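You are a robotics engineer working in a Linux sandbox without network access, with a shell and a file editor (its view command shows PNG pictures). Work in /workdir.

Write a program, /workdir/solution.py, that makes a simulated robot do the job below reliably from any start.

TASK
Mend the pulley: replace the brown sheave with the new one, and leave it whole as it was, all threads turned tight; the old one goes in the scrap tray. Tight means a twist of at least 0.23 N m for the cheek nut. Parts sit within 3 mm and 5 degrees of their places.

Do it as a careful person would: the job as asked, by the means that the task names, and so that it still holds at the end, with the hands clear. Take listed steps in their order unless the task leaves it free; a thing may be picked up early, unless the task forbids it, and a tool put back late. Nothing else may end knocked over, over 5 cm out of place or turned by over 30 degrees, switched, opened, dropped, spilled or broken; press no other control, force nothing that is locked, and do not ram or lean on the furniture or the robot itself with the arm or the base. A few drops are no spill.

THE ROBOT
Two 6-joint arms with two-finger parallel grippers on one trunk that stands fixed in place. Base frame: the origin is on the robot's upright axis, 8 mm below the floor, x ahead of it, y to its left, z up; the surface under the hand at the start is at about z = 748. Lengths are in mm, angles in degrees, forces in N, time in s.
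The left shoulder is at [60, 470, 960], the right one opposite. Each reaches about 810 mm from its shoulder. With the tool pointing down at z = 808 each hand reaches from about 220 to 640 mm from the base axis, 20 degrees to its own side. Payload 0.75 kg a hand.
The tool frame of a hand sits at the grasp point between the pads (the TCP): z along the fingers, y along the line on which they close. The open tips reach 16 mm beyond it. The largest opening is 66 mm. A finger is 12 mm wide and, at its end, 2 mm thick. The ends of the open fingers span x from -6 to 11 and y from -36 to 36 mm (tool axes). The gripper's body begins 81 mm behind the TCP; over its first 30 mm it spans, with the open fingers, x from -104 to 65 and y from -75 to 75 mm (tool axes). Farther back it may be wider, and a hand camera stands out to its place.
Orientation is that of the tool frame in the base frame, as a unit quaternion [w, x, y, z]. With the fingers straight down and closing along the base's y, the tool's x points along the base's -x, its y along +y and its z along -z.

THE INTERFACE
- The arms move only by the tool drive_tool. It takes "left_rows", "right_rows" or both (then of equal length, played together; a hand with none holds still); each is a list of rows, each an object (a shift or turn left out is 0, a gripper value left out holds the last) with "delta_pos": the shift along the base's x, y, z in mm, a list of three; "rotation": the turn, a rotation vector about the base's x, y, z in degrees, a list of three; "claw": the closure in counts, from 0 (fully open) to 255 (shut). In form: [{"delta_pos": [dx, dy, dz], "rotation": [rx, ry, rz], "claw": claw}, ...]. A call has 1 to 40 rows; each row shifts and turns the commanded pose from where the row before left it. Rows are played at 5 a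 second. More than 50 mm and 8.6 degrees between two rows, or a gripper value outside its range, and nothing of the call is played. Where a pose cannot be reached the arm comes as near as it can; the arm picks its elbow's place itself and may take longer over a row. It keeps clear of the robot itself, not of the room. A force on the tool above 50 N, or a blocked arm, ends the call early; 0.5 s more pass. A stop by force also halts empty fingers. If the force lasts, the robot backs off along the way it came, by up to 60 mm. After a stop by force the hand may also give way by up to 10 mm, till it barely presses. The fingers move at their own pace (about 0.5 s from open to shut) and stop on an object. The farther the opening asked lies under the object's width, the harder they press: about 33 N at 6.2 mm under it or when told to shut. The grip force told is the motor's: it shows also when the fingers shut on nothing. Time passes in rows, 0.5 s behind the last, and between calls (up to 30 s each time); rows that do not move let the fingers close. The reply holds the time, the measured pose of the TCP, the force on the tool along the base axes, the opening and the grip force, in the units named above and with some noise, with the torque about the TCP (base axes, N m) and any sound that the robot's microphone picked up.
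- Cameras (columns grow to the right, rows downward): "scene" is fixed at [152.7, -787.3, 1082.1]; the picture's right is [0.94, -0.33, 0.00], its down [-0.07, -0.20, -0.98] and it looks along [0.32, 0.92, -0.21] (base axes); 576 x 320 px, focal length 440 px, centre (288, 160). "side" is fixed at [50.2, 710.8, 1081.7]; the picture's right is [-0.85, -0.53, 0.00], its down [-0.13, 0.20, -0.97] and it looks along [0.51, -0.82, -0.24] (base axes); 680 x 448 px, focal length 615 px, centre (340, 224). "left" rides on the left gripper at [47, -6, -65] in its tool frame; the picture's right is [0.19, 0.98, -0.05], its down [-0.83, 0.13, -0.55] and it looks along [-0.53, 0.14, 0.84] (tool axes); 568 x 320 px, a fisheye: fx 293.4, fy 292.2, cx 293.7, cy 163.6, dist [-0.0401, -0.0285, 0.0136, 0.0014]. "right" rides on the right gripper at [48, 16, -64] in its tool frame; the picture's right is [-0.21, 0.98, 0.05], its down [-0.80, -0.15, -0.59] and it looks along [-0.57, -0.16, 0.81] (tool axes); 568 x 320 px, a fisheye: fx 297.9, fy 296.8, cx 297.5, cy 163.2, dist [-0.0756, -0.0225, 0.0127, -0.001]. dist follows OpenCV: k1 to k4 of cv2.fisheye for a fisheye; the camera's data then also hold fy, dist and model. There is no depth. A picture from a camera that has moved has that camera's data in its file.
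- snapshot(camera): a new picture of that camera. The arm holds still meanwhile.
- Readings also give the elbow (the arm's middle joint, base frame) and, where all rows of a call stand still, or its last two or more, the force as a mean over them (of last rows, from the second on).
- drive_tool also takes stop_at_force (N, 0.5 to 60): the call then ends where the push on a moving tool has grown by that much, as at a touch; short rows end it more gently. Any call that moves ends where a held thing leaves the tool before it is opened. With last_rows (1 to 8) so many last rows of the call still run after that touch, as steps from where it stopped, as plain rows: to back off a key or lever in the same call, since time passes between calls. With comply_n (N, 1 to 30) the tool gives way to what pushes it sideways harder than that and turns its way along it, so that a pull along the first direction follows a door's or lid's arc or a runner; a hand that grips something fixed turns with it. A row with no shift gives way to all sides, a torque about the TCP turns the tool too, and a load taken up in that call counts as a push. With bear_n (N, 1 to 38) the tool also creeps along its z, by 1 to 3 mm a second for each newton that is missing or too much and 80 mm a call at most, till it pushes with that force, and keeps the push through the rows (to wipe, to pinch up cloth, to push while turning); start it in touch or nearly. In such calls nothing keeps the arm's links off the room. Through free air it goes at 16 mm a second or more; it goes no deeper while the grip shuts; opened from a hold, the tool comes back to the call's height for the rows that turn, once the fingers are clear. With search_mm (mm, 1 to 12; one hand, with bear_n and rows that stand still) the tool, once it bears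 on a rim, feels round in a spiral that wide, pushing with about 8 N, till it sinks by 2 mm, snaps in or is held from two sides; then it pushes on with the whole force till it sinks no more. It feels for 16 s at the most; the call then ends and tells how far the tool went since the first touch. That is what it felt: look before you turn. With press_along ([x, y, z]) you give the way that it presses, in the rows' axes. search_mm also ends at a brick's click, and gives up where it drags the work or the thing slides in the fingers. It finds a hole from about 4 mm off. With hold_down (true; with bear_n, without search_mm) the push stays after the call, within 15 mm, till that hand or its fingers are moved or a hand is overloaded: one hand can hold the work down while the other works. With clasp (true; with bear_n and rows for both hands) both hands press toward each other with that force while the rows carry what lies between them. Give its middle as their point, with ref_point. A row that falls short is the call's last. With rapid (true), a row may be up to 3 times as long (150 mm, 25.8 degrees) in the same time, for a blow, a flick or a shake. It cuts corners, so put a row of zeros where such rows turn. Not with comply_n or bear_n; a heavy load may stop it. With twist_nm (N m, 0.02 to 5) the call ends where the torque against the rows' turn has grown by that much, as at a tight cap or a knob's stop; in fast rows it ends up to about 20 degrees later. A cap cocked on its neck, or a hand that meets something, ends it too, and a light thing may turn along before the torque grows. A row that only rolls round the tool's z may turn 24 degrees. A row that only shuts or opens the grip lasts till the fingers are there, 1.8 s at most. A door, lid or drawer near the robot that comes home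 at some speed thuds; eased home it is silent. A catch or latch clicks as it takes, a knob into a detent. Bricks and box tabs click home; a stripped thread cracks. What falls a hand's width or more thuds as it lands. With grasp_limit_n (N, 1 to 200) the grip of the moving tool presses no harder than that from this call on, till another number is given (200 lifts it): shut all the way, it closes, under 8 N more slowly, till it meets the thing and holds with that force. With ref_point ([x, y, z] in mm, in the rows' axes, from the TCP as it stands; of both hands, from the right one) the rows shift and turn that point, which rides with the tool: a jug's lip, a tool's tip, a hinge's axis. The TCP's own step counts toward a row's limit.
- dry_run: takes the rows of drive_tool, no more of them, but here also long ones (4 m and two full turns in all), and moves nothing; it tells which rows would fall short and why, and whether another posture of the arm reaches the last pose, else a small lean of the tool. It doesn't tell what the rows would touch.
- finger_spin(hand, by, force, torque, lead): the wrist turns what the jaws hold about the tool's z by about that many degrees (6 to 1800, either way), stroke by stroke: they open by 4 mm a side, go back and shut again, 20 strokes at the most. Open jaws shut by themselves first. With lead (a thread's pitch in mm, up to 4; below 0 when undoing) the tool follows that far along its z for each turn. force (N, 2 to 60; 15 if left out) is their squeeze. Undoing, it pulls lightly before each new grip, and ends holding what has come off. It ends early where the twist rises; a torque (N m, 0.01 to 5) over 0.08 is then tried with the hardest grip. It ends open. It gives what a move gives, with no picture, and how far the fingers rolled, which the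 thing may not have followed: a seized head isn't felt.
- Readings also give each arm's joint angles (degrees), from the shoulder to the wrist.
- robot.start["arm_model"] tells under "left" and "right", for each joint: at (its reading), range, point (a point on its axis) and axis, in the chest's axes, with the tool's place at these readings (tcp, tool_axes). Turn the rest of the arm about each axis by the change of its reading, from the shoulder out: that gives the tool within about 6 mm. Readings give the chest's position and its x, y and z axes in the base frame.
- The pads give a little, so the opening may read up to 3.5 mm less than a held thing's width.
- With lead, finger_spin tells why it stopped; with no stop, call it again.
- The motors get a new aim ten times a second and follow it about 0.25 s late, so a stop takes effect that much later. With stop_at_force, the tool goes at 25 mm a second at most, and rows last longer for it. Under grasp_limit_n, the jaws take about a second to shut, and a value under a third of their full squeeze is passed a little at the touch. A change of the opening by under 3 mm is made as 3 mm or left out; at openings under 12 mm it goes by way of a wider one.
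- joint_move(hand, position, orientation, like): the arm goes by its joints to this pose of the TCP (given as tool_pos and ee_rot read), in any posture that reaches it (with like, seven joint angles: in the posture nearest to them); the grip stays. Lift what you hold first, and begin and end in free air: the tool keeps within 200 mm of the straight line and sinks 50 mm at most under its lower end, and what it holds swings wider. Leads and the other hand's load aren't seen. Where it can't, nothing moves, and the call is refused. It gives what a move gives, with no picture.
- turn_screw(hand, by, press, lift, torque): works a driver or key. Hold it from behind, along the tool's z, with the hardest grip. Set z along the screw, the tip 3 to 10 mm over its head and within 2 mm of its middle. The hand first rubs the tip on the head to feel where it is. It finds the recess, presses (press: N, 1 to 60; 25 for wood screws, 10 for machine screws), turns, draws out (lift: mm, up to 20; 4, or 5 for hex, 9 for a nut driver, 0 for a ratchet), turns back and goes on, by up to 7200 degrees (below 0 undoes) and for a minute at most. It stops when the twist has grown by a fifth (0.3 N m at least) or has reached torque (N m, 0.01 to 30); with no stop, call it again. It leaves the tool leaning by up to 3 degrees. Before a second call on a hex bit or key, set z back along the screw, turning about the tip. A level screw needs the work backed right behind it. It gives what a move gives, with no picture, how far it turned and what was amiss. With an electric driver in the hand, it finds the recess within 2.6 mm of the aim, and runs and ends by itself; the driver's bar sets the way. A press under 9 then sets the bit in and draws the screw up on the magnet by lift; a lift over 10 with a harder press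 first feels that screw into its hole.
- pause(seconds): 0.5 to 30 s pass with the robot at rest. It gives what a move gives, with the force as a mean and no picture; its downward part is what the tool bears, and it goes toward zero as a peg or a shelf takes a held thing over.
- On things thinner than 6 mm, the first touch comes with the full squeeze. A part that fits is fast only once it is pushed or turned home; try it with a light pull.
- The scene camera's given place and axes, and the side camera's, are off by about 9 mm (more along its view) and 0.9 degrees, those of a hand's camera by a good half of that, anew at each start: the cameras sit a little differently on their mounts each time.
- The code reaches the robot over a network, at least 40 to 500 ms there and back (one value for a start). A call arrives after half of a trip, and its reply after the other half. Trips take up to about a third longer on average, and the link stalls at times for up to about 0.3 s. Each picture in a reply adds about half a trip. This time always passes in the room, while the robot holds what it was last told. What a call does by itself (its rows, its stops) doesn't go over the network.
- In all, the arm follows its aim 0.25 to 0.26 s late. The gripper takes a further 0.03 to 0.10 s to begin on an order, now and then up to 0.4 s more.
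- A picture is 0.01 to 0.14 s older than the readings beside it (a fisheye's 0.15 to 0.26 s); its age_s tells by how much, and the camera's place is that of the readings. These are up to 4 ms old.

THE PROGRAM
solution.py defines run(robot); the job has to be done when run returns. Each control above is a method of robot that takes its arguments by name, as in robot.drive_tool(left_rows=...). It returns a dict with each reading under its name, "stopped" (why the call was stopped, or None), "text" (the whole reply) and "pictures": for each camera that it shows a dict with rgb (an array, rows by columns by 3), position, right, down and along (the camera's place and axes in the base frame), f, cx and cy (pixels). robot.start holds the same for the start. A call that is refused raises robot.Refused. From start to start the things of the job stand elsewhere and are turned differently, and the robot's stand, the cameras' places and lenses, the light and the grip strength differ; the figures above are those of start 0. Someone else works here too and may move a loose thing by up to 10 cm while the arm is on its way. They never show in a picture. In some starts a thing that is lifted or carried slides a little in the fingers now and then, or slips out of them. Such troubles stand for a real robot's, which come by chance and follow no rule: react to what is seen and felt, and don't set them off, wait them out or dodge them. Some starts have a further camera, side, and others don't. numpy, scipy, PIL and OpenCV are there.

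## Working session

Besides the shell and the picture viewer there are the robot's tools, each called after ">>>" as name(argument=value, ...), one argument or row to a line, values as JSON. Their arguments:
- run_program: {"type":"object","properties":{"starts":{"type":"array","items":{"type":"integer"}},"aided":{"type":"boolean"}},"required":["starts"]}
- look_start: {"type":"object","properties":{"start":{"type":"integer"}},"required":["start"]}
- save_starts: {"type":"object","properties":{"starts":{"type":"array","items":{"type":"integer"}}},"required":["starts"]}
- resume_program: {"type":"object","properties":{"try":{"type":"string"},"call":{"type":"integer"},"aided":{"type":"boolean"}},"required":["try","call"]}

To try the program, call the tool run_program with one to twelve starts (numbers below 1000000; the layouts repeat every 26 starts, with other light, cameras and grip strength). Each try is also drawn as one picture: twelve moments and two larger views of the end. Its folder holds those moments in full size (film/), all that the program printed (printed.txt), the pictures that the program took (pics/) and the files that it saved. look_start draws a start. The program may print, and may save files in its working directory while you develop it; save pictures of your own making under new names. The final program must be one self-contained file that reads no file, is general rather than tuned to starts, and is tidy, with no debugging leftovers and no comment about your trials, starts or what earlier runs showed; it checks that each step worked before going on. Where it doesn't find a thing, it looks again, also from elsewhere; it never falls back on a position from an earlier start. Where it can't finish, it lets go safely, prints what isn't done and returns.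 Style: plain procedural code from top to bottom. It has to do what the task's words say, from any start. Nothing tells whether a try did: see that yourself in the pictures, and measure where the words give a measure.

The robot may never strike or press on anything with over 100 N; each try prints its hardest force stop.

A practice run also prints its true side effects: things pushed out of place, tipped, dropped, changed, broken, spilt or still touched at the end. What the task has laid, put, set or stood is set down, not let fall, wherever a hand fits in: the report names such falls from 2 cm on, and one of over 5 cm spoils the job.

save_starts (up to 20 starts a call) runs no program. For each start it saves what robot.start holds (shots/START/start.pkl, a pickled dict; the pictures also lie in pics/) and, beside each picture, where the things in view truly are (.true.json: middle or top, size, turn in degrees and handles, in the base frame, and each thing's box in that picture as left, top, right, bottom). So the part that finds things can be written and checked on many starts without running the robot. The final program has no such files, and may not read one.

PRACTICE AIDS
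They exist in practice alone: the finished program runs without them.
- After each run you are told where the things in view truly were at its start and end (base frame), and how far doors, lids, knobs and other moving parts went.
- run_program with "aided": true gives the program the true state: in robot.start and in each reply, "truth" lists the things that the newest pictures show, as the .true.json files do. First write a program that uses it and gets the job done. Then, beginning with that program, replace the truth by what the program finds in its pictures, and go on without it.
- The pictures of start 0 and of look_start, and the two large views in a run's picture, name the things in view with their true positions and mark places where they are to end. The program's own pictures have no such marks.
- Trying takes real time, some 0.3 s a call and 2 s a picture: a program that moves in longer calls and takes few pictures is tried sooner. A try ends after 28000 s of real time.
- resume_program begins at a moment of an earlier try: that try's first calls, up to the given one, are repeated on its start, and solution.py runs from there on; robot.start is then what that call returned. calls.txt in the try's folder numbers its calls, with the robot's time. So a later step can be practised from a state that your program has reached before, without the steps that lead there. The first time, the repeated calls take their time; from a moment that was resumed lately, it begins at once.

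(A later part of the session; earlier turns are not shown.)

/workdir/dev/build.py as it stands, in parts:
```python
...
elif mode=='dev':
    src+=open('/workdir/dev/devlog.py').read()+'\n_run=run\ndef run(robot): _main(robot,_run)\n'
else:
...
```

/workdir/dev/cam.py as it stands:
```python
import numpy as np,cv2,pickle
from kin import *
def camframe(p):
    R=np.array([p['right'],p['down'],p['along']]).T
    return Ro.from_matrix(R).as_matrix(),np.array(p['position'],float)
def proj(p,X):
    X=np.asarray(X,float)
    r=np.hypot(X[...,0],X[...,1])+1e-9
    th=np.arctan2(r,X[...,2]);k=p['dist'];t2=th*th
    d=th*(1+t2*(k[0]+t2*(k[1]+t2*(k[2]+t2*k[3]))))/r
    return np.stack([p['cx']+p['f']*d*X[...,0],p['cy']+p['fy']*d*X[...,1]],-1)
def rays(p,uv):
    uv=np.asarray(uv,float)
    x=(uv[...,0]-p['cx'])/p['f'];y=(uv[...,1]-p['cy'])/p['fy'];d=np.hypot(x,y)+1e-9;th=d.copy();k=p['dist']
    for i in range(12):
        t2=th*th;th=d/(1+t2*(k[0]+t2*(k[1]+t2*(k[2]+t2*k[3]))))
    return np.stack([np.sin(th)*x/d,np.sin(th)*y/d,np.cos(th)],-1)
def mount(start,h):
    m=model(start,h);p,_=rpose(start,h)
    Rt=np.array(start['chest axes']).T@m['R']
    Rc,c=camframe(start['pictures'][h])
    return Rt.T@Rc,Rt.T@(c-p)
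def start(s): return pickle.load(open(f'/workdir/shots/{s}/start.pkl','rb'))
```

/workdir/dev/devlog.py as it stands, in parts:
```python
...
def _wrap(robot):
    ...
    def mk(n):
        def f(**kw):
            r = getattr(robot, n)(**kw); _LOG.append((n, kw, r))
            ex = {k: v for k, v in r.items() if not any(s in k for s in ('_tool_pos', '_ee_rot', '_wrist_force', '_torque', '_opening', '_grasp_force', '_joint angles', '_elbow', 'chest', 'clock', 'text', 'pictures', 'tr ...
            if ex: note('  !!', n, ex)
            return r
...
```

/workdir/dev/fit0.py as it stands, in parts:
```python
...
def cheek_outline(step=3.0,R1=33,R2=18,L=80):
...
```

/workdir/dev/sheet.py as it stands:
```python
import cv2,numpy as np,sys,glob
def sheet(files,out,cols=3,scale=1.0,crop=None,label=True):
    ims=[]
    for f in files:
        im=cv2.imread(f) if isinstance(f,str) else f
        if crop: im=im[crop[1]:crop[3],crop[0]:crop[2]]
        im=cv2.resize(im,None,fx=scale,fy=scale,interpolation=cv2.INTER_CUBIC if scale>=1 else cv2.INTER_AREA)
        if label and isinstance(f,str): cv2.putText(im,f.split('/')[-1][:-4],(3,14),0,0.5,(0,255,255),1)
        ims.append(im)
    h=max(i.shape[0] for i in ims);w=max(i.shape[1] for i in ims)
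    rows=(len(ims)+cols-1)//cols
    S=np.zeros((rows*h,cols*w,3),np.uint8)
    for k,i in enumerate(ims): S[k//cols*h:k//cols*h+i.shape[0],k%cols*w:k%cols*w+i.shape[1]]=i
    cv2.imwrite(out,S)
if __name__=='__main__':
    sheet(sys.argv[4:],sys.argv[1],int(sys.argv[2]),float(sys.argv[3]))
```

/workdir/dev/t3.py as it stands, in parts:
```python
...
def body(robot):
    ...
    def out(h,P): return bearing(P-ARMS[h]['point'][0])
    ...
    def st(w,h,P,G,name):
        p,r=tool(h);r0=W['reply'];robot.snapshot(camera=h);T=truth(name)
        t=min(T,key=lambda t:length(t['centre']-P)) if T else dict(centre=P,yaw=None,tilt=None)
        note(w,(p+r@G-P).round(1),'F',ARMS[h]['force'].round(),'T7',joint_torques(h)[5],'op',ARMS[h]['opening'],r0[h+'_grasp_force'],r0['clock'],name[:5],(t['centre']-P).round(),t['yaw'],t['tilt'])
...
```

```bash
cd /workdir
cat > dev/o.sh <<'E'
#!/bin/bash
# o.sh run  -> compact out.txt
sed 's/\. / /g; s/\.\]/]/g; s/\[ /[/g; s/ \]/]/g; s/-0 /0 /g; s/\.0\b//g' /workdir/runs/$1/out.txt | cut -c1-${2:-170}
E
chmod +x dev/o.sh; dev/o.sh 010_start1 | awk -F'[][]' '$2>440' | grep -v wiggle | sed 's/F \[[^]]*\]//' | awk '!/tight/ || ++n%5==0' | head -50; echo; dev/o.sh 010_start17 | grep -n '!!' | cut -c1-200
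```

```text
[442] near [0 -0.3 23.1]  T7 -0.03 op 30 0.2 609.9 upper [8 -10 -3] -72 0
[452] grip [-3.4 -3.2 1.8]  T7 0.11 op 0 25.8 619.2 upper [17 -13 -3] -72 0
[465] above [-0.9 1 21.7]  T7 0.01 op 0 25.8 632.2 upper [-73 -77 -81] -73 0
[467] down [0.4 -1.1 -5.1]  T7 -0.03 op 0 25 634.7 upper [-73 -77 -81] -73 0
[473] left [0.1 -0.3 36.2]  T7 0.04 op 30 0 639.2 upper [-73 -77 -81] -73 0
[486] near [0.5 -0.6 14.6]  T7 0.03 op 28.4 0.2 654.9 cheek [-3 -1 0] 167 0
[490] grip [2.1 1.9 1.7]  T7 -0.03 op 16.5 19.1 658.6 cheek [-1 0 0] 168 0
[502] above [-0.3 0.3 20.5]  T7 -0.02 op 16.5 19.3 670 cheek [-3 -2 19] 168 0
[504] down [1.1 0.9 0.4]  T7 0.04 op 16.5 19.1 671.6 cheek [-1 -1 -2] 168 0
[507] open [1.2 1.1 14.3]  T7 -0.07 op 26.5 0.1 673.9 cheek [-1 -1 13] 168 0
[514] turned [1.3 -0.5 13.8]  T7 -0.08 op 16.7 13.6 690 cheek [-1 -2 11] 168 0
[516] seated [-1.3 0.1 13.8]  T7 -0.01 op 25.7 0.1 692.9 cheek [-1 -2 11] 168 0
[528] tight [0.1 -0.7 13.2]  T7 -0.08 op 15.9 33.3 701.4 cheek [-1 -2 11] 148 0
[538] tight [0.5 -0.6 13.2]  T7 -0.11 op 15.9 32.8 707.5 cheek [0 -2 11] 128 1
[558] near [-0.1 -0.2 15.9]  T7 -0.05 op 27 0 726.5 cheek [4 2 0] 168 0
[561] grip [-0.5 -1 1.7]  T7 0.01 op 16.2 18.9 729.4 cheek [1 -1 0] 170 0
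[573] above [-0.4 -0.4 21.2]  T7 0.01 op 16.2 19.7 740.5 cheek [1 -1 19] 170 0
[575] down [0.3 -1.3 3.4]  T7 0.04 op 16.2 19.2 742.4 cheek [1 -2 2] 170 1
[581] down [1.6 0.7 0.6]  T7 -0.01 op 16.2 18.7 749.5 cheek [3 0 -1] 169 0
[584] open [1.5 0.6 14.6]  T7 -0.02 op 26.2 0 751.7 cheek [3 0 13] 169 0
[589] turned [2.7 0.6 13.7]  T7 0.07 op 16.5 12.8 763.1 cheek [2 0 11] 49 0
[591] seated [-0.2 -0.7 13]  T7 -0.02 op 26.7 0.1 766.5 cheek [2 0 11] 52 0
[595] tight [0.4 0.7 12.2]  T7 0.05 op 15.9 32.4 770.5 cheek [2 -1 11] 48 0
[605] tight [-0.4 0.6 12.8]  T7 0.09 op 15.9 33.3 776.9 cheek [1 -1 11] 28 1
[615] tight [0.1 0.6 12.6]  T7 0.04 op 15.9 32.5 783 cheek [1 -1 11] 8 1
[627] real time 860.06

74:[310] !! drive_tool {'stopped': 'stopped in row 13 (right hand): the held thing left the tool; the commanded pose is now the measured one', 'stopped in row 13 (right hand
86:[383] !! drive_tool {'stopped': 'stopped in row 4 (right hand): the force on the tool passed its limit at 50 N (the readings are from after the stop); the commanded pose 
87:[384] !! drive_tool {'stops so far': '1, the hardest at 50 N'}
89:[386] !! drive_tool {'stops so far': '1, the hardest at 50 N'}
90:[387] !! drive_tool {'stops so far': '1, the hardest at 50 N'}
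91:[388] !! drive_tool {'stops so far': '1, the hardest at 50 N'}
92:[389] !! drive_tool {'stops so far': '1, the hardest at 50 N'}
93:[390] !! drive_tool {'stops so far': '1, the hardest at 50 N'}
94:[391] !! drive_tool {'stops so far': '1, the hardest at 50 N'}
95:[392] !! drive_tool {'stops so far': '1, the hardest at 50 N'}
96:[393] !! drive_tool {'stops so far': '1, the hardest at 50 N'}
97:[394] !! drive_tool {'stops so far': '1, the hardest at 50 N'}
98:[395] !! drive_tool {'stops so far': '1, the hardest at 50 N'}
99:[396] !! drive_tool {'stops so far': '1, the hardest at 50 N'}
100:[398] !! drive_tool {'stops so far': '1, the hardest at 50 N'}
101:[399] !! drive_tool {'stops so far': '1, the hardest at 50 N'}
102:[400] !! drive_tool {'stops so far': '1, the hardest at 50 N'}
103:[401] !! drive_tool {'stops so far': '1, the hardest at 50 N'}
104:[402] !! drive_tool {'stops so far': '1, the hardest at 50 N'}
105:[403] !! drive_tool {'stops so far': '1, the hardest at 50 N'}
107:[405] !! drive_tool {'stops so far': '1, the hardest at 50 N'}
109:[407] !! drive_tool {'stops so far': '1, the hardest at 50 N'}
111:[409] !! drive_tool {'stops so far': '1, the hardest at 50 N'}
113:[411] !! drive_tool {'stops so far': '1, the hardest at 50 N'}
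115:[413] !! drive_tool {'stops so far': '1, the hardest at 50 N'}
116:[414] !! drive_tool {'stops so far': '1, the hardest at 50 N'}
117:[415] !! drive_tool {'stops so far': '1, the hardest at 50 N'}
118:[416] !! drive_tool {'stops so far': '1, the hardest at 50 N'}
119:[417] !! drive_tool {'stops so far': '1, the hardest at 50 N'}
121:[420] !! drive_tool {'stops so far': '1, the hardest at 50 N'}
122:[421] !! drive_tool {'stops so far': '1, the hardest at 50 N'}
123:[422] !! drive_tool {'stops so far': '1, the hardest at 50 N'}
124:[423] !! drive_tool {'stops so far': '1, the hardest at 50 N'}
125:[424] !! drive_tool {'stops so far': '1, the hardest at 50 N'}
126:[425] !! drive_tool {'stops so far': '1, the hardest at 50 N'}
127:[426] !! drive_tool {'stops so far': '1, the hardest at 50 N'}
128:[427] !! drive_tool {'stops so far': '1, the hardest at 50 N'}
129:[428] !! drive_tool {'stops so far': '1, the hardest at 50 N'}
130:[429] !! drive_tool {'stops so far': '1, the hardest at 50 N'}
131:[430] !! drive_tool {'stops so far': '1, the hardest at 50 N'}
132:[431] !! drive_tool {'stops so far': '1, the hardest at 50 N'}
133:[433] !! drive_tool {'stops so far': '1, the hardest at 50 N'}
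134:[434] !! drive_tool {'stops so far': '1, the hardest at 50 N'}
135:[435] !! drive_tool {'stops so far': '1, the hardest at 50 N'}
136:[436] !! drive_tool {'stops so far': '1, the hardest at 50 N'}
137:[437] !! drive_tool {'stops so far': '1, the hardest at 50 N'}
138:[438] !! drive_tool {'stops so far': '1, the hardest at 50 N'}
139:[439] !! drive_tool {'stops so far': '1, the hardest at 50 N'}
140:[440] !! drive_tool {'stops so far': '1, the hardest at 50 N'}
142:[442] !! drive_tool {'stops so far': '1, the hardest at 50 N'}
143:[443] !! drive_tool {'stops so far': '1, the hardest at 50 N'}
144:[444] !! drive_tool {'stops so far': '1, the hardest at 50 N'}
146:[446] !! drive_tool {'stops so far': '1, the hardest at 50 N'}
147:[447] !! drive_tool {'stops so far': '1, the hardest at 50 N'}
148:[448] !! drive_tool {'stops so far': '1, the hardest at 50 N'}
149:[449] !! drive_tool {'stops so far': '1, the hardest at 50 N'}
150:[450] !! drive_tool {'stops so far': '1, the hardest at 50 N'}
151:[451] !! drive_tool {'stops so far': '1, the hardest at 50 N'}
152:[452] !! drive_tool {'stops so far': '1, the hardest at 50 N'}
153:[453] !! drive_tool {'stops so far': '1, the hardest at 50 N'}
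154:[454] !! drive_tool {'stops so far': '1, the hardest at 50 N'}
155:[455] !! drive_tool {'stops so far': '1, the hardest at 50 N'}
156:[456] !! drive_tool {'stops so far': '1, the hardest at 50 N'}
157:[457] !! drive_tool {'stops so far': '1, the hardest at 50 N'}
158:[459] !! drive_tool {'stops so far': '1, the hardest at 50 N'}
159:[460] !! drive_tool {'stops so far': '1, the hardest at 50 N'}
160:[461] !! drive_tool {'stops so far': '1, the hardest at 50 N'}
161:[462] !! drive_tool {'stops so far': '1, the hardest at 50 N'}
163:[464] !! drive_tool {'stops so far': '1, the hardest at 50 N'}
165:[466] !! drive_tool {'stops so far': '1, the hardest at 50 N'}
167:[468] !! drive_tool {'stops so far': '1, the hardest at 50 N'}
169:[470] !! drive_tool {'stops so far': '1, the hardest at 50 N'}
171:[472] !! drive_tool {'stops so far': '1, the hardest at 50 N'}
172:[473] !! drive_tool {'stops so far': '1, the hardest at 50 N'}
173:[474] !! drive_tool {'stops so far': '1, the hardest at 50 N'}
174:[475] !! drive_tool {'stops so far': '1, the hardest at 50 N'}
175:[476] !! drive_tool {'stops so far': '1, the hardest at 50 N'}
177:[479] !! drive_tool {'stops so far': '1, the hardest at 50 N'}
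178:[480] !! drive_tool {'stops so far': '1, the hardest at 50 N'}
179:[481] !! drive_tool {'stops so far': '1, the hardest at 50 N'}
180:[482] !! drive_tool {'stops so far': '1, the hardest at 50 N'}
181:[483] !! drive_tool {'stops so far': '1, the hardest at 50 N'}
182:[484] !! drive_tool {'stops so far': '1, the hardest at 50 N'}
183:[485] !! drive_tool {'stops so far': '1, the hardest at 50 N'}
184:[486] !! drive_tool {'stops so far': '1, the hardest at 50 N'}
185:[487] !! drive_tool {'stops so far': '1, the hardest at 50 N'}
186:[488] !! drive_tool {'stops so far': '1, the hardest at 50 N'}
187:[489] !! drive_tool {'stops so far': '1, the hardest at 50 N'}
188:[490] !! drive_tool {'stops so far': '1, the hardest at 50 N'}
189:[491] !! drive_tool {'stops so far': '1, the hardest at 50 N'}
190:[492] !! drive_tool {'stops so far': '1, the hardest at 50 N'}
191:[493] !! drive_tool {'stops so far': '1, the hardest at 50 N'}
192:[494] !! drive_tool {'stops so far': '1, the hardest at 50 N'}
193:[495] !! drive_tool {'stops so far': '1, the hardest at 50 N'}
194:[497] !! drive_tool {'stops so far': '1, the hardest at 50 N'}
195:[498] !! drive_tool {'stops so far': '1, the hardest at 50 N'}
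196:[499] !! drive_tool {'stops so far': '1, the hardest at 50 N'}
197:[500] !! drive_tool {'stops so far': '1, the hardest at 50 N'}
198:[501] !! drive_tool {'stops so far': '1, the hardest at 50 N'}
199:[502] !! drive_tool {'stops so far': '1, the hardest at 50 N'}
200:[503] !! drive_tool {'stops so far': '1, the hardest at 50 N'}
201:[504] !! drive_tool {'stops so far': '1, the hardest at 50 N'}
203:[506] !! drive_tool {'stops so far': '1, the hardest at 50 N'}
204:[507] !! drive_tool {'stops so far': '1, the hardest at 50 N'}
205:[508] !! drive_tool {'stops so far': '1, the hardest at 50 N'}
206:[509] !! drive_tool {'stops so far': '1, the hardest at 50 N'}
207:[510] !! drive_tool {'stops so far': '1, the hardest at 50 N'}
208:[511] !! drive_tool {'stops so far': '1, the hardest at 50 N'}
210:[513] !! drive_tool {'stops so far': '1, the hardest at 50 N'}
211:[514] !! drive_tool {'stops so far': '1, the hardest at 50 N'}
212:[515] !! drive_tool {'stops so far': '1, the hardest at 50 N'}
213:[516] !! drive_tool {'stops so far': '1, the hardest at 50 N'}
214:[517] !! drive_tool {'stops so far': '1, the hardest at 50 N'}
215:[518] !! drive_tool {'stops so far': '1, the hardest at 50 N'}
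216:[519] !! drive_tool {'stops so far': '1, the hardest at 50 N'}
217:[521] !! drive_tool {'stops so far': '1, the hardest at 50 N'}
218:[522] !! drive_tool {'stops so far': '1, the hardest at 50 N'}
219:[523] !! drive_tool {'stops so far': '1, the hardest at 50 N'}
220:[524] !! drive_tool {'stops so far': '1, the hardest at 50 N'}
221:[525] !! drive_tool {'stops so far': '1, the hardest at 50 N'}
222:[526] !! drive_tool {'stops so far': '1, the hardest at 50 N'}
224:[528] !! drive_tool {'stops so far': '1, the hardest at 50 N'}
226:[530] !! drive_tool {'stops so far': '1, the hardest at 50 N'}
228:[532] !! drive_tool {'stops so far': '1, the hardest at 50 N'}
230:[534] !! drive_tool {'stops so far': '1, the hardest at 50 N'}
232:[536] !! drive_tool {'stops so far': '1, the hardest at 50 N'}
233:[537] !! drive_tool {'stops so far': '1, the hardest at 50 N'}
235:[539] !! drive_tool {'stops so far': '1, the hardest at 50 N'}
236:[540] !! drive_tool {'stops so far': '1, the hardest at 50 N'}
237:[541] !! drive_tool {'stops so far': '1, the hardest at 50 N'}
238:[542] !! drive_tool {'stops so far': '1, the hardest at 50 N'}
240:[544] !! drive_tool {'stops so far': '1, the hardest at 50 N'}
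241:[545] !! drive_tool {'stops so far': '1, the hardest at 50 N'}
242:[546] !! drive_tool {'stops so far': '1, the hardest at 50 N'}
243:[547] !! drive_tool {'stops so far': '1, the hardest at 50 N'}
245:[549] !! drive_tool {'stops so far': '1, the hardest at 50 N'}
246:[550] !! drive_tool {'stops so far': '1, the hardest at 50 N'}
247:[551] !! drive_tool {'stops so far': '1, the hardest at 50 N'}
248:[552] !! drive_tool {'stops so far': '1, the hardest at 50 N'}
250:[554] !! drive_tool {'stops so far': '1, the hardest at 50 N'}
251:[555] !! drive_tool {'stops so far': '1, the hardest at 50 N'}
252:[556] !! drive_tool {'stops so far': '1, the hardest at 50 N'}
253:[557] !! drive_tool {'stops so far': '1, the hardest at 50 N'}
255:[559] !! drive_tool {'stops so far': '1, the hardest at 50 N'}
256:[560] !! drive_tool {'stops so far': '1, the hardest at 50 N'}
258:[562] !! drive_tool {'stops so far': '1, the hardest at 50 N'}
259:[563] !! drive_tool {'stops so far': '1, the hardest at 50 N'}
261:[565] !! drive_tool {'stops so far': '1, the hardest at 50 N'}
262:[566] !! drive_tool {'stops so far': '1, the hardest at 50 N'}
264:[568] !! drive_tool {'stops so far': '1, the hardest at 50 N'}
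266:[570] !! drive_tool {'stops so far': '1, the hardest at 50 N'}
267:[571] !! drive_tool {'stops so far': '1, the hardest at 50 N'}
268:[572] !! drive_tool {'stops so far': '1, the hardest at 50 N'}
270:[574] !! drive_tool {'stops so far': '1, the hardest at 50 N'}
272:[576] !! drive_tool {'stops so far': '1, the hardest at 50 N'}
274:[578] !! drive_tool {'stops so far': '1, the hardest at 50 N'}
276:[580] !! drive_tool {'stops so far': '1, the hardest at 50 N'}
278:[582] !! drive_tool {'stops so far': '1, the hardest at 50 N'}
280:[584] !! drive_tool {'stops so far': '1, the hardest at 50 N'}
282:[586] !! drive_tool {'stops so far': '1, the hardest at 50 N'}
284:[588] !! drive_tool {'stops so far': '1, the hardest at 50 N'}
286:[590] !! drive_tool {'stops so far': '1, the hardest at 50 N'}
288:[592] !! drive_tool {'stops so far': '1, the hardest at 50 N'}
290:[594] !! drive_tool {'stops so far': '1, the hardest at 50 N'}
292:[596] !! drive_tool {'stops so far': '1, the hardest at 50 N'}
294:[598] !! drive_tool {'stops so far': '1, the hardest at 50 N'}
296:[600] !! drive_tool {'stops so far': '1, the hardest at 50 N'}
297:[601] !! drive_tool {'stops so far': '1, the hardest at 50 N'}
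298:[602] !! drive_tool {'stops so far': '1, the hardest at 50 N'}
299:[603] !! drive_tool {'stops so far': '1, the hardest at 50 N'}
300:[604] !! drive_tool {'stops so far': '1, the hardest at 50 N'}
301:[605] !! drive_tool {'stops so far': '1, the hardest at 50 N'}
302:[606] !! drive_tool {'stops so far': '1, the hardest at 50 N'}
303:[607] !! drive_tool {'stops so far': '1, the hardest at 50 N'}
304:[608] !! drive_tool {'stops so far': '1, the hardest at 50 N'}
305:[609] !! drive_tool {'stops so far': '1, the hardest at 50 N'}
306:[610] !! drive_tool {'stops so far': '1, the hardest at 50 N'}
307:[611] !! drive_tool {'stops so far': '1, the hardest at 50 N'}
308:[612] !! drive_tool {'stops so far': '1, the hardest at 50 N'}
309:[614] !! drive_tool {'stops so far': '1, the hardest at 50 N'}
310:[615] !! drive_tool {'stops so far': '1, the hardest at 50 N'}
311:[616] !! drive_tool {'stops so far': '1, the hardest at 50 N'}
312:[617] !! drive_tool {'stops so far': '1, the hardest at 50 N'}
313:[618] !! drive_tool {'stops so far': '1, the hardest at 50 N'}
314:[619] !! drive_tool {'stops so far': '1, the hardest at 50 N'}
315:[620] !! drive_tool {'stops so far': '1, the hardest at 50 N'}
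316:[621] !! drive_tool {'stops so far': '1, the hardest at 50 N'}
317:[622] !! drive_tool {'stops so far': '1, the hardest at 50 N'}
318:[623] !! drive_tool {'stops so far': '1, the hardest at 50 N'}
319:[625] !! drive_tool {'stops so far': '1, the hardest at 50 N'}
320:[626] !! drive_tool {'stops so far': '1, the hardest at 50 N'}
321:[627] !! drive_tool {'stops so far': '1, the hardest at 50 N'}
322:[628] !! drive_tool {'stops so far': '1, the hardest at 50 N'}
323:[629] !! drive_tool {'stops so far': '1, the hardest at 50 N'}
324:[630] !! drive_tool {'stops so far': '1, the hardest at 50 N'}
325:[631] !! drive_tool {'stops so far': '1, the hardest at 50 N'}
326:[632] !! drive_tool {'stops so far': '1, the hardest at 50 N'}
328:[634] !! drive_tool {'stops so far': '1, the hardest at 50 N'}
329:[635] !! drive_tool {'stops so far': '1, the hardest at 50 N'}
330:[636] !! drive_tool {'stops so far': '1, the hardest at 50 N'}
332:[638] !! drive_tool {'stops so far': '1, the hardest at 50 N'}
333:[639] !! drive_tool {'right hand out of reach, approached as far as the arm can': 'row 1 (row 1: the arm is stretched; short by 6 mm and 1 degrees)', 'stops so far': '1, 
334:[640] !! drive_tool {'right hand out of reach, approached as far as the arm can': 'row 1 (row 1: the arm is stretched; short by 16 mm and 2 degrees)', 'stops so far': '1,
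335:[641] !! drive_tool {'right hand out of reach, approached as far as the arm can': 'row 1 (row 1: the arm is stretched; short by 18 mm and 2 degrees)', 'stops so far': '1,
336:[642] !! drive_tool {'right hand out of reach, approached as far as the arm can': 'row 1 (row 1: the arm is stretched; short by 18 mm and 2 degrees)', 'stops so far': '1,
337:[643] !! drive_tool {'right hand out of reach, approached as far as the arm can': 'row 1 (row 1: the arm is stretched; short by 27 mm and 3 degrees)', 'stops so far': '1,
338:[644] !! drive_tool {'right hand out of reach, approached as far as the arm can': 'row 1 (row 1: the arm is stretched; short by 29 mm and 3 degrees)', 'stops so far': '1,
339:[645] !! drive_tool {'right hand out of reach, approached as far as the arm can': 'row 1 (row 1: the arm is stretched; short by 30 mm and 3 degrees)', 'stops so far': '1,
340:[646] !! drive_tool {'right hand out of reach, approached as far as the arm can': 'row 1 (row 1: the arm is stretched; short by 31 mm and 3 degrees)', 'stops so far': '1,
341:[647] !! drive_tool {'right hand out of reach, approached as far as the arm can': 'row 1 (row 1: the arm is stretched; short by 23 mm and 2 degrees)', 'stops so far': '1,
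342:[648] !! drive_tool {'right hand out of reach, approached as far as the arm can': 'row 1 (row 1: the arm is stretched; short by 26 mm and 2 degrees)', 'stops so far': '1,
343:[649] !! drive_tool {'right hand out of reach, approached as far as the arm can': 'row 1 (row 1: the arm is stretched; short by 25 mm and 2 degrees)', 'stops so far': '1,
344:[650] !! drive_tool {'right hand out of reach, approached as far as the arm can': 'row 1 (row 1: the arm is stretched; short by 25 mm and 2 degrees)', 'stops so far': '1,
345:[651] !! drive_tool {'right hand out of reach, approached as far as the arm can': 'row 1 (row 1: the arm is stretched; short by 26 mm and 2 degrees)', 'stops so far': '1,
346:[652] !! drive_tool {'right hand out of reach, approached as far as the arm can': 'row 1 (row 1: the arm is stretched; short by 27 mm and 2 degrees)', 'stops so far': '1,
347:[653] !! drive_tool {'right hand out of reach, approached as far as the arm can': 'row 1 (row 1: the arm is stretched; short by 27 mm and 2 degrees)', 'stops so far': '1,
348:[655] !! drive_tool {'right hand out of reach, approached as far as the arm can': 'row 1 (row 1: the arm is stretched; short by 33 mm and 3 degrees)', 'stops so far': '1,
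349:[656] !! drive_tool {'right hand out of reach, approached as far as the arm can': 'row 1 (row 1: the arm is stretched; short by 36 mm and 3 degrees)', 'stops so far': '1,
350:[657] !! drive_tool {'right hand out of reach, approached as far as the arm can': 'row 1 (row 1: the arm is stretched; short by 38 mm and 3 degrees)', 'stops so far': '1,
351:[658] !! drive_tool {'right hand out of reach, approached as far as the arm can': 'row 1 (row 1: the arm is stretched; short by 39 mm and 3 degrees)', 'stops so far': '1,
352:[659] !! drive_tool {'right hand out of reach, approached as far as the arm can': 'row 1 (row 1: the arm is stretched; short by 39 mm and 3 degrees)', 'stops so far': '1,
353:[660] !! drive_tool {'right hand out of reach, approached as far as the arm can': 'row 1 (row 1: the arm is stretched; short by 39 mm and 3 degrees)', 'stops so far': '1,
354:[661] !! drive_tool {'right hand out of reach, approached as far as the arm can': 'row 1 (row 1: the arm is stretched; short by 39 mm and 3 degrees)', 'stops so far': '1,
355:[662] !! drive_tool {'right hand out of reach, approached as far as the arm can': 'row 1 (row 1: the arm is stretched; short by 40 mm and 3 degrees)', 'stops so far': '1,
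357:[664] !! drive_tool {'right hand out of reach, approached as far as the arm can': 'row 1 (row 1: the arm is stretched; short by 39 mm and 3 degrees)', 'stops so far': '1,
359:[666] !! drive_tool {'right hand out of reach, approached as far as the arm can': 'row 1 (row 1: the arm is stretched; short by 22 mm and 0 degrees)', 'stops so far': '1,
361:[668] !! drive_tool {'stops so far': '1, the hardest at 50 N'}
363:[670] !! drive_tool {'right hand out of reach, approached as far as the arm can': 'row 1 (row 1: the arm is stretched; short by 37 mm and 2 degrees)', 'stops so far': '1,
365:[672] !! drive_tool {'right hand out of reach, approached as far as the arm can': 'row 1 (row 1: the arm is stretched; short by 45 mm and 1 degrees)', 'stops so far': '1,
367:[674] !! drive_tool {'right hand out of reach, approached as far as the arm can': 'row 1 (row 1: the arm is stretched; short by 39 mm and 3 degrees)', 'stops so far': '1,
368:[675] !! drive_tool {'heard': 'thud', 'stops so far': '1, the hardest at 50 N'}
370:[677] !! drive_tool {'stops so far': '1, the hardest at 50 N'}
371:[678] !! drive_tool {'stops so far': '1, the hardest at 50 N'}
372:[679] !! drive_tool {'stops so far': '1, the hardest at 50 N'}
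373:[680] !! drive_tool {'stops so far': '1, the hardest at 50 N'}
374:[681] !! drive_tool {'stops so far': '1, the hardest at 50 N'}
375:[682] !! drive_tool {'stops so far': '1, the hardest at 50 N'}
376:[683] !! drive_tool {'stops so far': '1, the hardest at 50 N'}
377:[684] !! drive_tool {'stops so far': '1, the hardest at 50 N'}
379:[686] !! drive_tool {'stops so far': '1, the hardest at 50 N'}
380:[687] !! drive_tool {'stops so far': '1, the hardest at 50 N'}
381:[688] !! drive_tool {'stops so far': '1, the hardest at 50 N'}
382:[689] !! drive_tool {'stops so far': '1, the hardest at 50 N'}
383:[690] !! drive_tool {'stops so far': '1, the hardest at 50 N'}
384:[691] !! drive_tool {'stops so far': '1, the hardest at 50 N'}
385:[692] !! drive_tool {'stops so far': '1, the hardest at 50 N'}
386:[693] !! drive_tool {'stops so far': '1, the hardest at 50 N'}
388:[695] !! drive_tool {'stops so far': '1, the hardest at 50 N'}
389:[696] !! drive_tool {'stops so far': '1, the hardest at 50 N'}
390:[697] !! drive_tool {'stops so far': '1, the hardest at 50 N'}
391:[698] !! drive_tool {'stops so far': '1, the hardest at 50 N'}
392:[699] !! drive_tool {'stops so far': '1, the hardest at 50 N'}
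393:[700] !! drive_tool {'stops so far': '1, the hardest at 50 N'}
394:[701] !! drive_tool {'stops so far': '1, the hardest at 50 N'}
395:[702] !! drive_tool {'stops so far': '1, the hardest at 50 N'}
397:[704] !! drive_tool {'stops so far': '1, the hardest at 50 N'}
398:[705] !! drive_tool {'stops so far': '1, the hardest at 50 N'}
399:[706] !! drive_tool {'stops so far': '1, the hardest at 50 N'}
400:[707] !! drive_tool {'stops so far': '1, the hardest at 50 N'}
401:[708] !! drive_tool {'stops so far': '1, the hardest at 50 N'}
402:[709] !! drive_tool {'stops so far': '1, the hardest at 50 N'}
404:[711] !! drive_tool {'stops so far': '1, the hardest at 50 N'}
405:[712] !! drive_tool {'stops so far': '1, the hardest at 50 N'}
407:[714] !! drive_tool {'stops so far': '1, the hardest at 50 N'}
408:[715] !! drive_tool {'stops so far': '1, the hardest at 50 N'}
410:[717] !! drive_tool {'stops so far': '1, the hardest at 50 N'}
411:[718] !! drive_tool {'stops so far': '1, the hardest at 50 N'}
413:[720] !! drive_tool {'stops so far': '1, the hardest at 50 N'}
414:[721] !! drive_tool {'stops so far': '1, the hardest at 50 N'}
416:[723] !! drive_tool {'stops so far': '1, the hardest at 50 N'}
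417:[724] !! drive_tool {'stops so far': '1, the hardest at 50 N'}
419:[726] !! drive_tool {'stops so far': '1, the hardest at 50 N'}
420:[727] !! drive_tool {'stops so far': '1, the hardest at 50 N'}
422:[729] !! drive_tool {'stopped': 'stopped in row 9 (right hand): the arm was blocked; the commanded pose is now the measured one', 'stops so far': '2, the hardest at 50 N'
423:[730] !! drive_tool {'right hand out of reach, approached as far as the arm can': 'row 2 (row 2: joint 2, 3 at its end (1 is at the shoulder); short by 48 mm and 19 degre
425:[732] !! drive_tool {'right hand out of reach, approached as far as the arm can': 'row 2 (row 2: joint 2, 3 at its end (1 is at the shoulder); short by 24 mm and 15 degre
426:[733] !! drive_tool {'right hand out of reach, approached as far as the arm can': 'row 2 (row 2: joint 2, 3 at its end (1 is at the shoulder); short by 26 mm and 15 degre
428:[735] !! drive_tool {'right hand out of reach, approached as far as the arm can': 'row 2 (row 2: joint 2, 3 at its end (1 is at the shoulder); short by 23 mm and 14 degre
430:[737] !! drive_tool {'right hand out of reach, approached as far as the arm can': 'row 1 (row 1: joint 2, 3 at its end (1 is at the shoulder); short by 30 mm and 13 degre
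431:[738] !! drive_tool {'stops so far': '2, the hardest at 50 N'}
432:[739] !! drive_tool {'stops so far': '2, the hardest at 50 N'}
434:[741] !! drive_tool {'stops so far': '2, the hardest at 50 N'}
436:[743] !! drive_tool {'stops so far': '2, the hardest at 50 N'}
438:[745] !! drive_tool {'right hand out of reach, approached as far as the arm can': 'row 1 (row 1: the arm is stretched; short by 3 mm and 4 degrees)', 'stops so far': '2, 
440:[747] !! drive_tool {'stops so far': '2, the hardest at 50 N'}
442:[749] !! drive_tool {'right hand out of reach, approached as far as the arm can': 'row 1 (row 1: the arm is stretched; short by 2 mm and 4 degrees)', 'stops so far': '2, 
444:[751] !! drive_tool {'stops so far': '2, the hardest at 50 N'}
446:[753] !! drive_tool {'stops so far': '2, the hardest at 50 N'}
448:[755] !! drive_tool {'stops so far': '2, the hardest at 50 N'}
450:[757] !! drive_tool {'stops so far': '2, the hardest at 50 N'}
452:[759] !! drive_tool {'stops so far': '2, the hardest at 50 N'}
454:[761] !! drive_tool {'stops so far': '2, the hardest at 50 N'}
456:[763] !! drive_tool {'stops so far': '2, the hardest at 50 N'}
458:[765] !! drive_tool {'stops so far': '2, the hardest at 50 N'}
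460:[767] !! drive_tool {'stops so far': '2, the hardest at 50 N'}
461:[768] !! drive_tool {'right hand out of reach, approached as far as the arm can': 'row 1 (row 1: the arm is stretched; short by 6 mm and 4 degrees)', 'stops so far': '2, 
462:[769] !! drive_tool {'right hand out of reach, approached as far as the arm can': 'row 1 (row 1: the arm is stretched; short by 24 mm and 4 degrees)', 'stops so far': '2,
463:[770] !! drive_tool {'right hand out of reach, approached as far as the arm can': 'row 1 (row 1: the arm is stretched; short by 20 mm and 3 degrees)', 'stops so far': '2,
464:[771] !! drive_tool {'right hand out of reach, approached as far as the arm can': 'row 1 (row 1: the arm is stretched; short by 24 mm and 4 degrees)', 'stops so far': '2,
465:[772] !! drive_tool {'right hand out of reach, approached as far as the arm can': 'row 1 (row 1: the arm is stretched; short by 22 mm and 3 degrees)', 'stops so far': '2,
466:[773] !! drive_tool {'right hand out of reach, approached as far as the arm can': 'row 1 (row 1: joint 5 at its end (1 is at the shoulder); short by 21 mm and 2 degrees)'
467:[774] !! drive_tool {'right hand out of reach, approached as far as the arm can': 'row 1 (row 1: joint 5 at its end (1 is at the shoulder); short by 31 mm and 4 degrees)'
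468:[775] !! drive_tool {'right hand out of reach, approached as far as the arm can': 'row 1 (row 1: joint 5 at its end (1 is at the shoulder); short by 22 mm and 3 degrees)'
469:[777] !! drive_tool {'right hand out of reach, approached as far as the arm can': 'row 1 (row 1: joint 5 at its end (1 is at the shoulder); short by 24 mm and 4 degrees)'
470:[778] !! drive_tool {'right hand out of reach, approached as far as the arm can': 'row 1 (row 1: joint 5 at its end (1 is at the shoulder); short by 19 mm and 1 degrees)'
471:[779] !! drive_tool {'right hand out of reach, approached as far as the arm can': 'row 1 (row 1: joint 5 at its end (1 is at the shoulder); short by 18 mm and 1 degrees)'
472:[780] !! drive_tool {'right hand out of reach, approached as far as the arm can': 'row 1 (row 1: joint 5 at its end (1 is at the shoulder); short by 12 mm and 1 degrees)'
473:[781] !! drive_tool {'right hand out of reach, approached as far as the arm can': 'row 2 (row 2: joint 5 at its end (1 is at the shoulder); short by 27 mm and 2 degrees)'
474:[782] !! drive_tool {'right hand out of reach, approached as far as the arm can': 'row 1 (row 1: joint 5 at its end (1 is at the shoulder); short by 22 mm and 3 degrees)'
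475:[783] !! drive_tool {'right hand out of reach, approached as far as the arm can': 'row 2 (row 2: joint 5 at its end (1 is at the shoulder); short by 10 mm and 1 degrees)'
476:[784] !! drive_tool {'right hand out of reach, approached as far as the arm can': 'row 1 (row 1: joint 5 at its end (1 is at the shoulder); short by 12 mm and 2 degrees)'
477:[785] !! drive_tool {'stops so far': '2, the hardest at 50 N'}
478:[786] !! drive_tool {'right hand out of reach, approached as far as the arm can': "row 4 (row 4: the arm would meet the robot's body; short by 14 mm and 3 degrees)", 'sto
479:[787] !! drive_tool {'right hand out of reach, approached as far as the arm can': "row 1 (row 1: the arm would meet the robot's body; short by 42 mm and 6 degrees)", 'sto
480:[788] !! drive_tool {'right hand out of reach, approached as far as the arm can': "row 1 (row 1: the arm would meet the robot's body; short by 40 mm and 6 degrees)", 'sto
481:[789] !! drive_tool {'right hand out of reach, approached as far as the arm can': "row 1 (row 1: the arm would meet the robot's body; short by 41 mm and 6 degrees)", 'sto
482:[790] !! drive_tool {'right hand out of reach, approached as far as the arm can': "row 1 (row 1: the arm would meet the robot's body; short by 41 mm and 6 degrees)", 'sto
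483:[791] !! drive_tool {'right hand out of reach, approached as far as the arm can': "row 1 (row 1: the arm would meet the robot's body; short by 41 mm and 6 degrees)", 'sto
484:[792] !! drive_tool {'right hand out of reach, approached as far as the arm can': "row 1 (row 1: the arm would meet the robot's body; short by 41 mm and 6 degrees)", 'sto
```

```bash
cd /workdir && cat > dev/pk.py <<'E'
# pk.py run cols scale idx...  -> view/a.png of logged snapshots (next snapshot at or after idx)
import sys,pickle,cv2,numpy as np
sys.path.insert(0,'/workdir/dev')
from sheet import sheet
L=pickle.load(open(f'/workdir/runs/{sys.argv[1]}/log.pkl','rb'));ims=[]
for i in map(int,sys.argv[4:]):
    while L[i][0]!='snapshot': i+=1
    p=L[i][2]['pictures'][L[i][1]['camera']]
    im=np.ascontiguousarray(p['rgb'][...,::-1]);cv2.putText(im,str(i),(3,14),0,.5,(0,255,255),1);ims.append(im)
sheet(ims,'/workdir/view/a.png',int(sys.argv[2]),float(sys.argv[3]))
E
python3 dev/pk.py 010_start0 3 0.95 93 176 188 190 203 208 235 250 267 306 313 327 411 422 446
```

```text
(no output)
```

View /workdir/view/a.png

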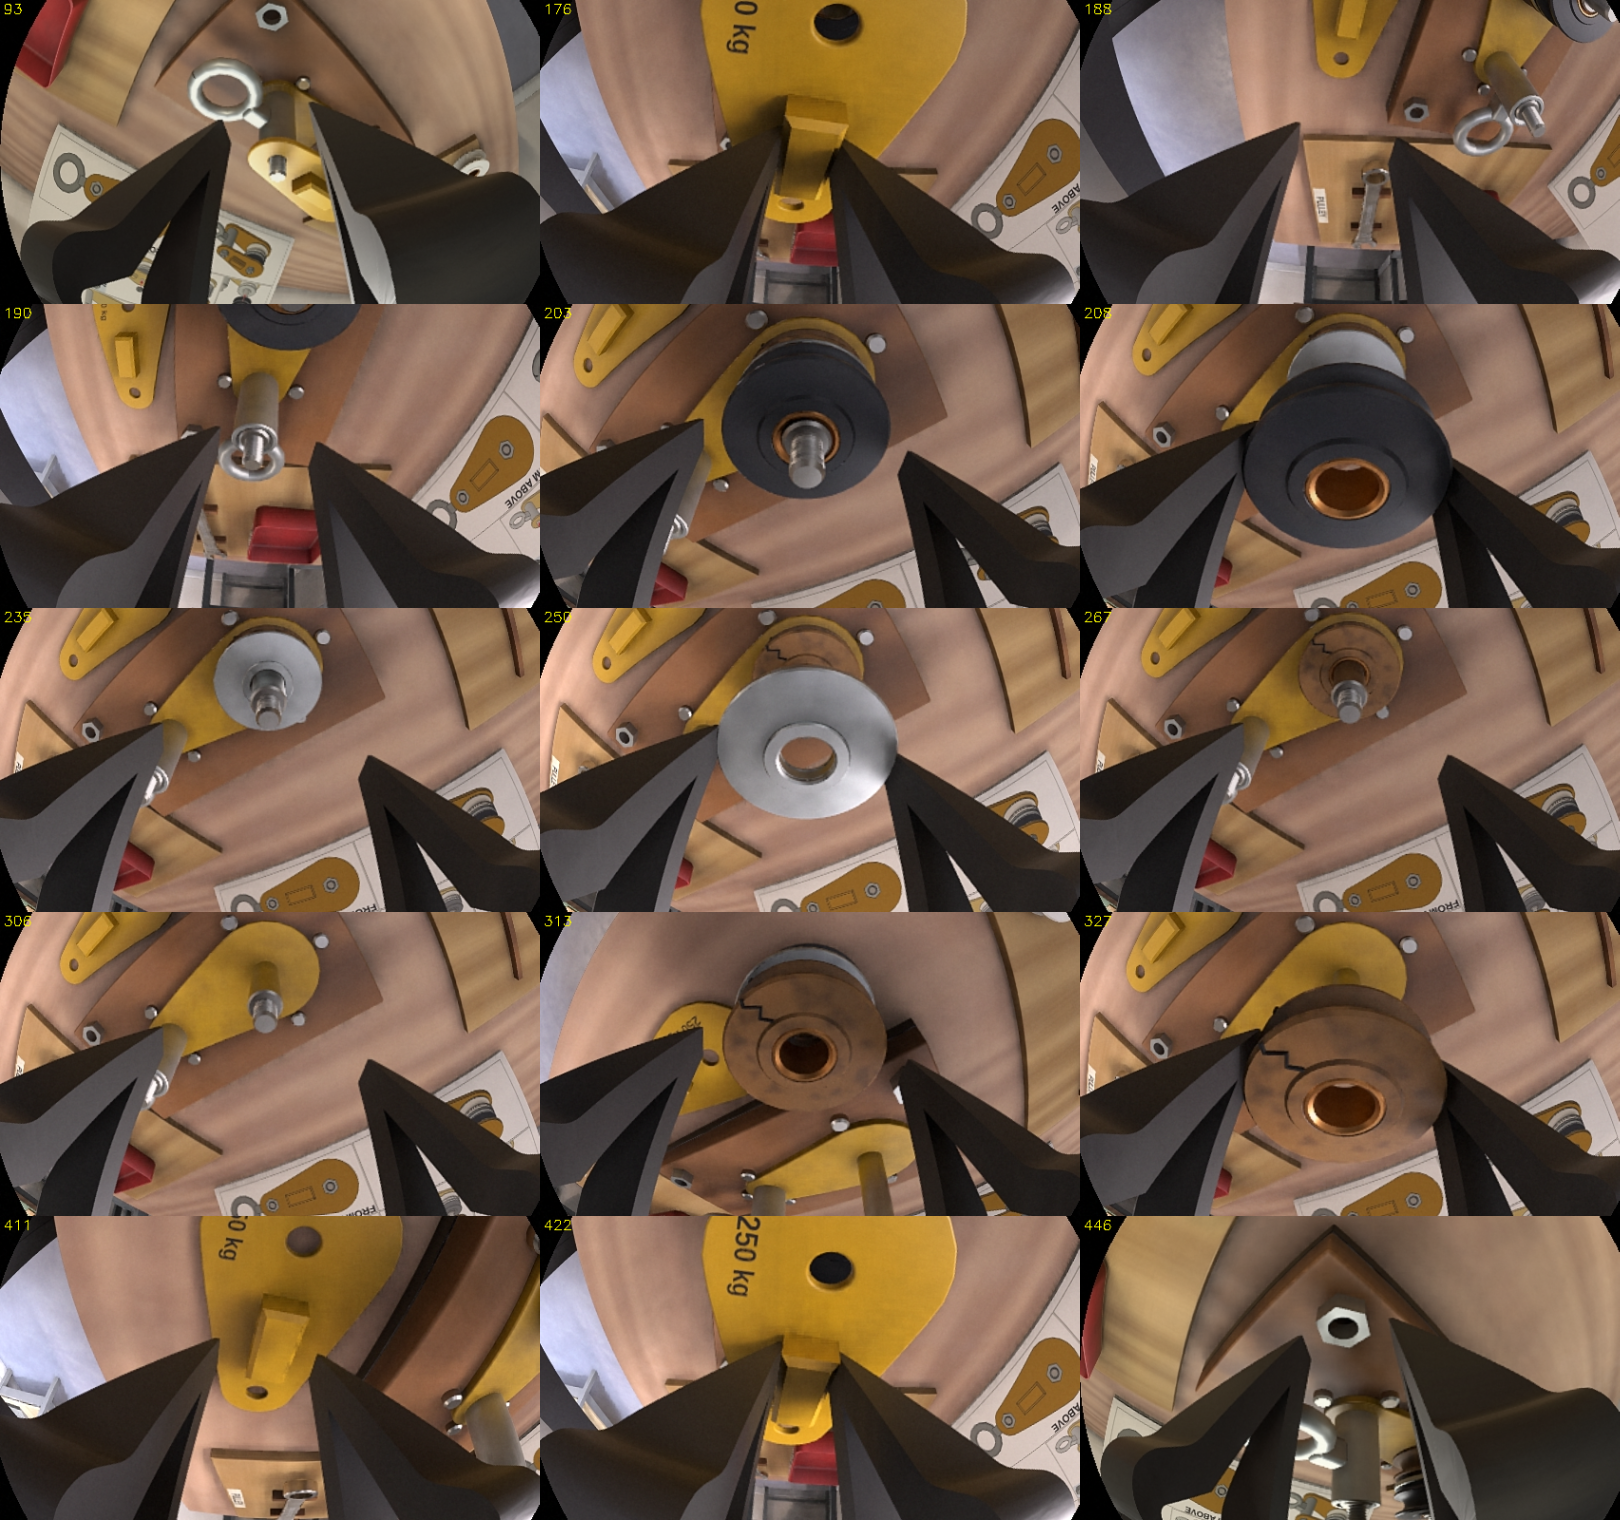

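```bash
cd /workdir && sed -i "s/'taken'))/'taken', 'stops so far', 'stopped in row'))/; s/note('  !!', n, ex)/note('  !!', n, str(ex)[:150])/" dev/devlog.py
dev/o.sh 010_start17 120 | awk -F'[][]' '$2>275 && $2<384' | grep -v 'wiggle\|truth' | head -14; echo;  dev/o.sh 010_start1 120 | awk -F'[][]' '$2>325 && $2<400' | grep -v 'truth' | head -14; python3 - <<'E'
import pickle,numpy as np
L=pickle.load(open('runs/010_start17/log.pkl','rb'))
for i in range(303,313):
    n,kw,r=L[i]
    if n=='drive_tool': print(i,len(kw['right_rows']),r['clock'],r['right_tool_pos'],r['right_opening'],r['right_grasp_force'])
E
```

```text
[283] left [-1.1 -1.9 88] F [11 20 -2] T7 -0.01 op 65.9 0.1 474.5 brown [5 5 2] -93 5
[296] near [-0.3 -0.2 21.8] F [12 21 -4] T7 0.05 op 65.9 0.2 493.9 brown [5 5 2] -93 5
[301] grip [-0.6 1 0.4] F [4 6 0] T7 0.02 op 54.2 33.2 500.3 brown [4 6 2] -93 5
[309] above [0.1 0.1 70.3] F [-16 -22 -2] T7 -0 op 53.8 30.5 509.6 brown [5 7 72] -89 4
[310] !! drive_tool {'stopped': 'stopped in row 13 (right hand): the held thing left the tool; the commanded pose is now
[311] down [0.9 2 26.4] F [-9 -10 -0] T7 -0.04 op 15.2 33.3 513.9 brown [78 138 -2] 84 90
[323] left [-0.7 0.6 90.5] F [4 5 -5] T7 0.05 op 65.9 0 529.6 brown [78 138 -2] 84 90
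[335] near [0.2 -0.3 21] F [7 12 -6] T7 0.01 op 65.9 0 548 divid [2 5 2] -97 5
[343] grip [0.2 0.5 2] F [-8 -14 1] T7 -0.03 op 54.6 33 557.5 divid [4 4 5] -96 6
[355] above [0.1 0.7 56.3] F [-11 -15 -0] T7 -0.01 op 54.6 32.6 571.5 divid [3 5 60] -95 5
[357] down [3.9 3.3 -0.2] F [6 9 5] T7 0.01 op 54.6 33.1 576.2 divid [8 8 5] -45 87
[363] left [2 -0.4 70] F [19 22 -2] T7 0.06 op 65.5 0 582.1 divid [10 9 4] -40 90
[376] near [0.5 1 23] F [-9 -17 1] T7 -0.02 op 65.5 0.1 602 black [-33 31 0] -106 0
[383] !! drive_tool {'stopped': 'stopped in row 4 (right hand): the force on the tool passed its limit at 50 N (the read

[331] left [-0.3 1.7 91.5] F [-21 26 -3] T7 -0.01 op 65.9 0.1 480.9 brown [0 -1 0] -73 0
[344] near [0.2 0.5 20.4] F [10 -15 -1] T7 -0.04 op 65.9 0.1 496.6 divid [6 -2 0] -72 0
[351] grip [-0.6 1.1 0.3] F [2 -4 1] T7 -0.02 op 54.5 33.2 503.6 divid [4 -3 0] -72 0
[363] above [-1.8 1.4 51] F [18 -19 -0] T7 0 op 54.5 33.1 515.1 divid [3 -3 50] -72 0
[365] down [1.1 -0.2 26.9] F [-7 7 33] T7 -0.01 op 54.5 32.7 519.2 divid [4 -3 28] -73 2
[367] wiggle [1 2 26.8] F [7 -9 -5] T7 0.03 op 54.5 32.5 522.1 divid [5 -2 28] -73 4
[369] wiggle [1.1 0.2 29.3] F [-16 17 -6] T7 0.06 op 54.5 33.3 525 divid [4 -3 31] -73 4
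[371] wiggle [1 0.4 27.4] F [4 -6 -4] T7 0 op 54.5 33 527.8 divid [4 -3 29] -73 5
[373] down [1.5 -0.2 23] F [2 -2 32] T7 -0.01 op 54.5 33.3 530.6 divid [4 -3 26] -74 15
[379] left [-0.3 0.6 71.8] F [-21 24 -4] T7 0.02 op 65.6 0 535.6 divid [3 -2 25] -76 24
[391] near [-0.1 -0.5 22.9] F [-6 12 -2] T7 0.06 op 65.6 0 550.7 black [-2 -7 0] -76 0
303 4 504.6 [421.5, -13.5, 883.7] 53.8 31.1
305 1 506.2 [420.8, -13.7, 860.5] 53.8 30.4
306 1 507.4 [421.5, -11.1, 862.0] 53.8 30.6
307 1 508.5 [421.6, -12.5, 861.5] 53.8 30.9
308 1 509.6 [421.5, -11.9, 862.5] 53.8 30.5
310 19 513.9 [422.6, -10.0, 818.5] 15.2 33.3
312 9 517.2 [422.7, -9.6, 818.4] 15.2 32.9
```

```bash
cd /workdir/dev && cat > m0.py <<'E'
from fit0 import *
O=pickle.load(open('sfm.pkl','rb'))
def rect(v,z,x0,x1,y0,y1,s):
    X,Y=np.meshgrid(np.arange(x0,x1,1/s),np.arange(y1,y0,-1/s));P=np.dstack([X,Y,X*0+z])
    uv=proj(v['p'],(P-v['c'])@v['Rc']).astype(np.float32)
    return cv2.remap(v['p']['rgb'],uv[...,0],uv[...,1],cv2.INTER_CUBIC)
V=O[('005_start0','left')]+O[('005_start1','left')]
ims=[]
for z,box,s in((0,(-40,106,-38,38),9),(-53,(-60,160,-48,48),6)):
    A=np.array([rect(v,z,*box,s) for v in V]).astype(np.float32)
    if z==0: M=np.median(A,0)
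    else:
        y=(A[...,0]+A[...,1])/2-A[...,2];y[A.max(-1)<50]=np.nan
        M=np.nan_to_num(np.nanmedian(np.where(np.isnan(y)[...,None],np.nan,A),0))
    M=np.ascontiguousarray(M.astype(np.uint8)[...,::-1])
    for p in cheek_outline(4)[0]: cv2.circle(M,(int(round((p[0]-box[0])*s)),int(round((box[3]-p[1])*s))),1,(255,0,0),-1)
    for x in range(-60,161,10):
        for y in range(-40,41,10): cv2.drawMarker(M,(int((x-box[0])*s),int((box[3]-y)*s)),(0,0,255) if x==0 or y==0 else (255,255,255),0,5)
    ims.append(M)
from sheet import sheet
sheet(ims,'../view/a.png',1)
print(V[0]['p']['right'],V[0]['p']['position'],V[0]['p'].keys())
E
python3 m0.py 2>&1 | tail -2
```

```text
[ 0.5642  0.8167 -0.1215] [376.9 138.7 993.4] dict_keys(['position', 'right', 'down', 'along', 'f', 'cx', 'cy', 'fy', 'dist', 'model', 'age_s', 'rgb'])
```

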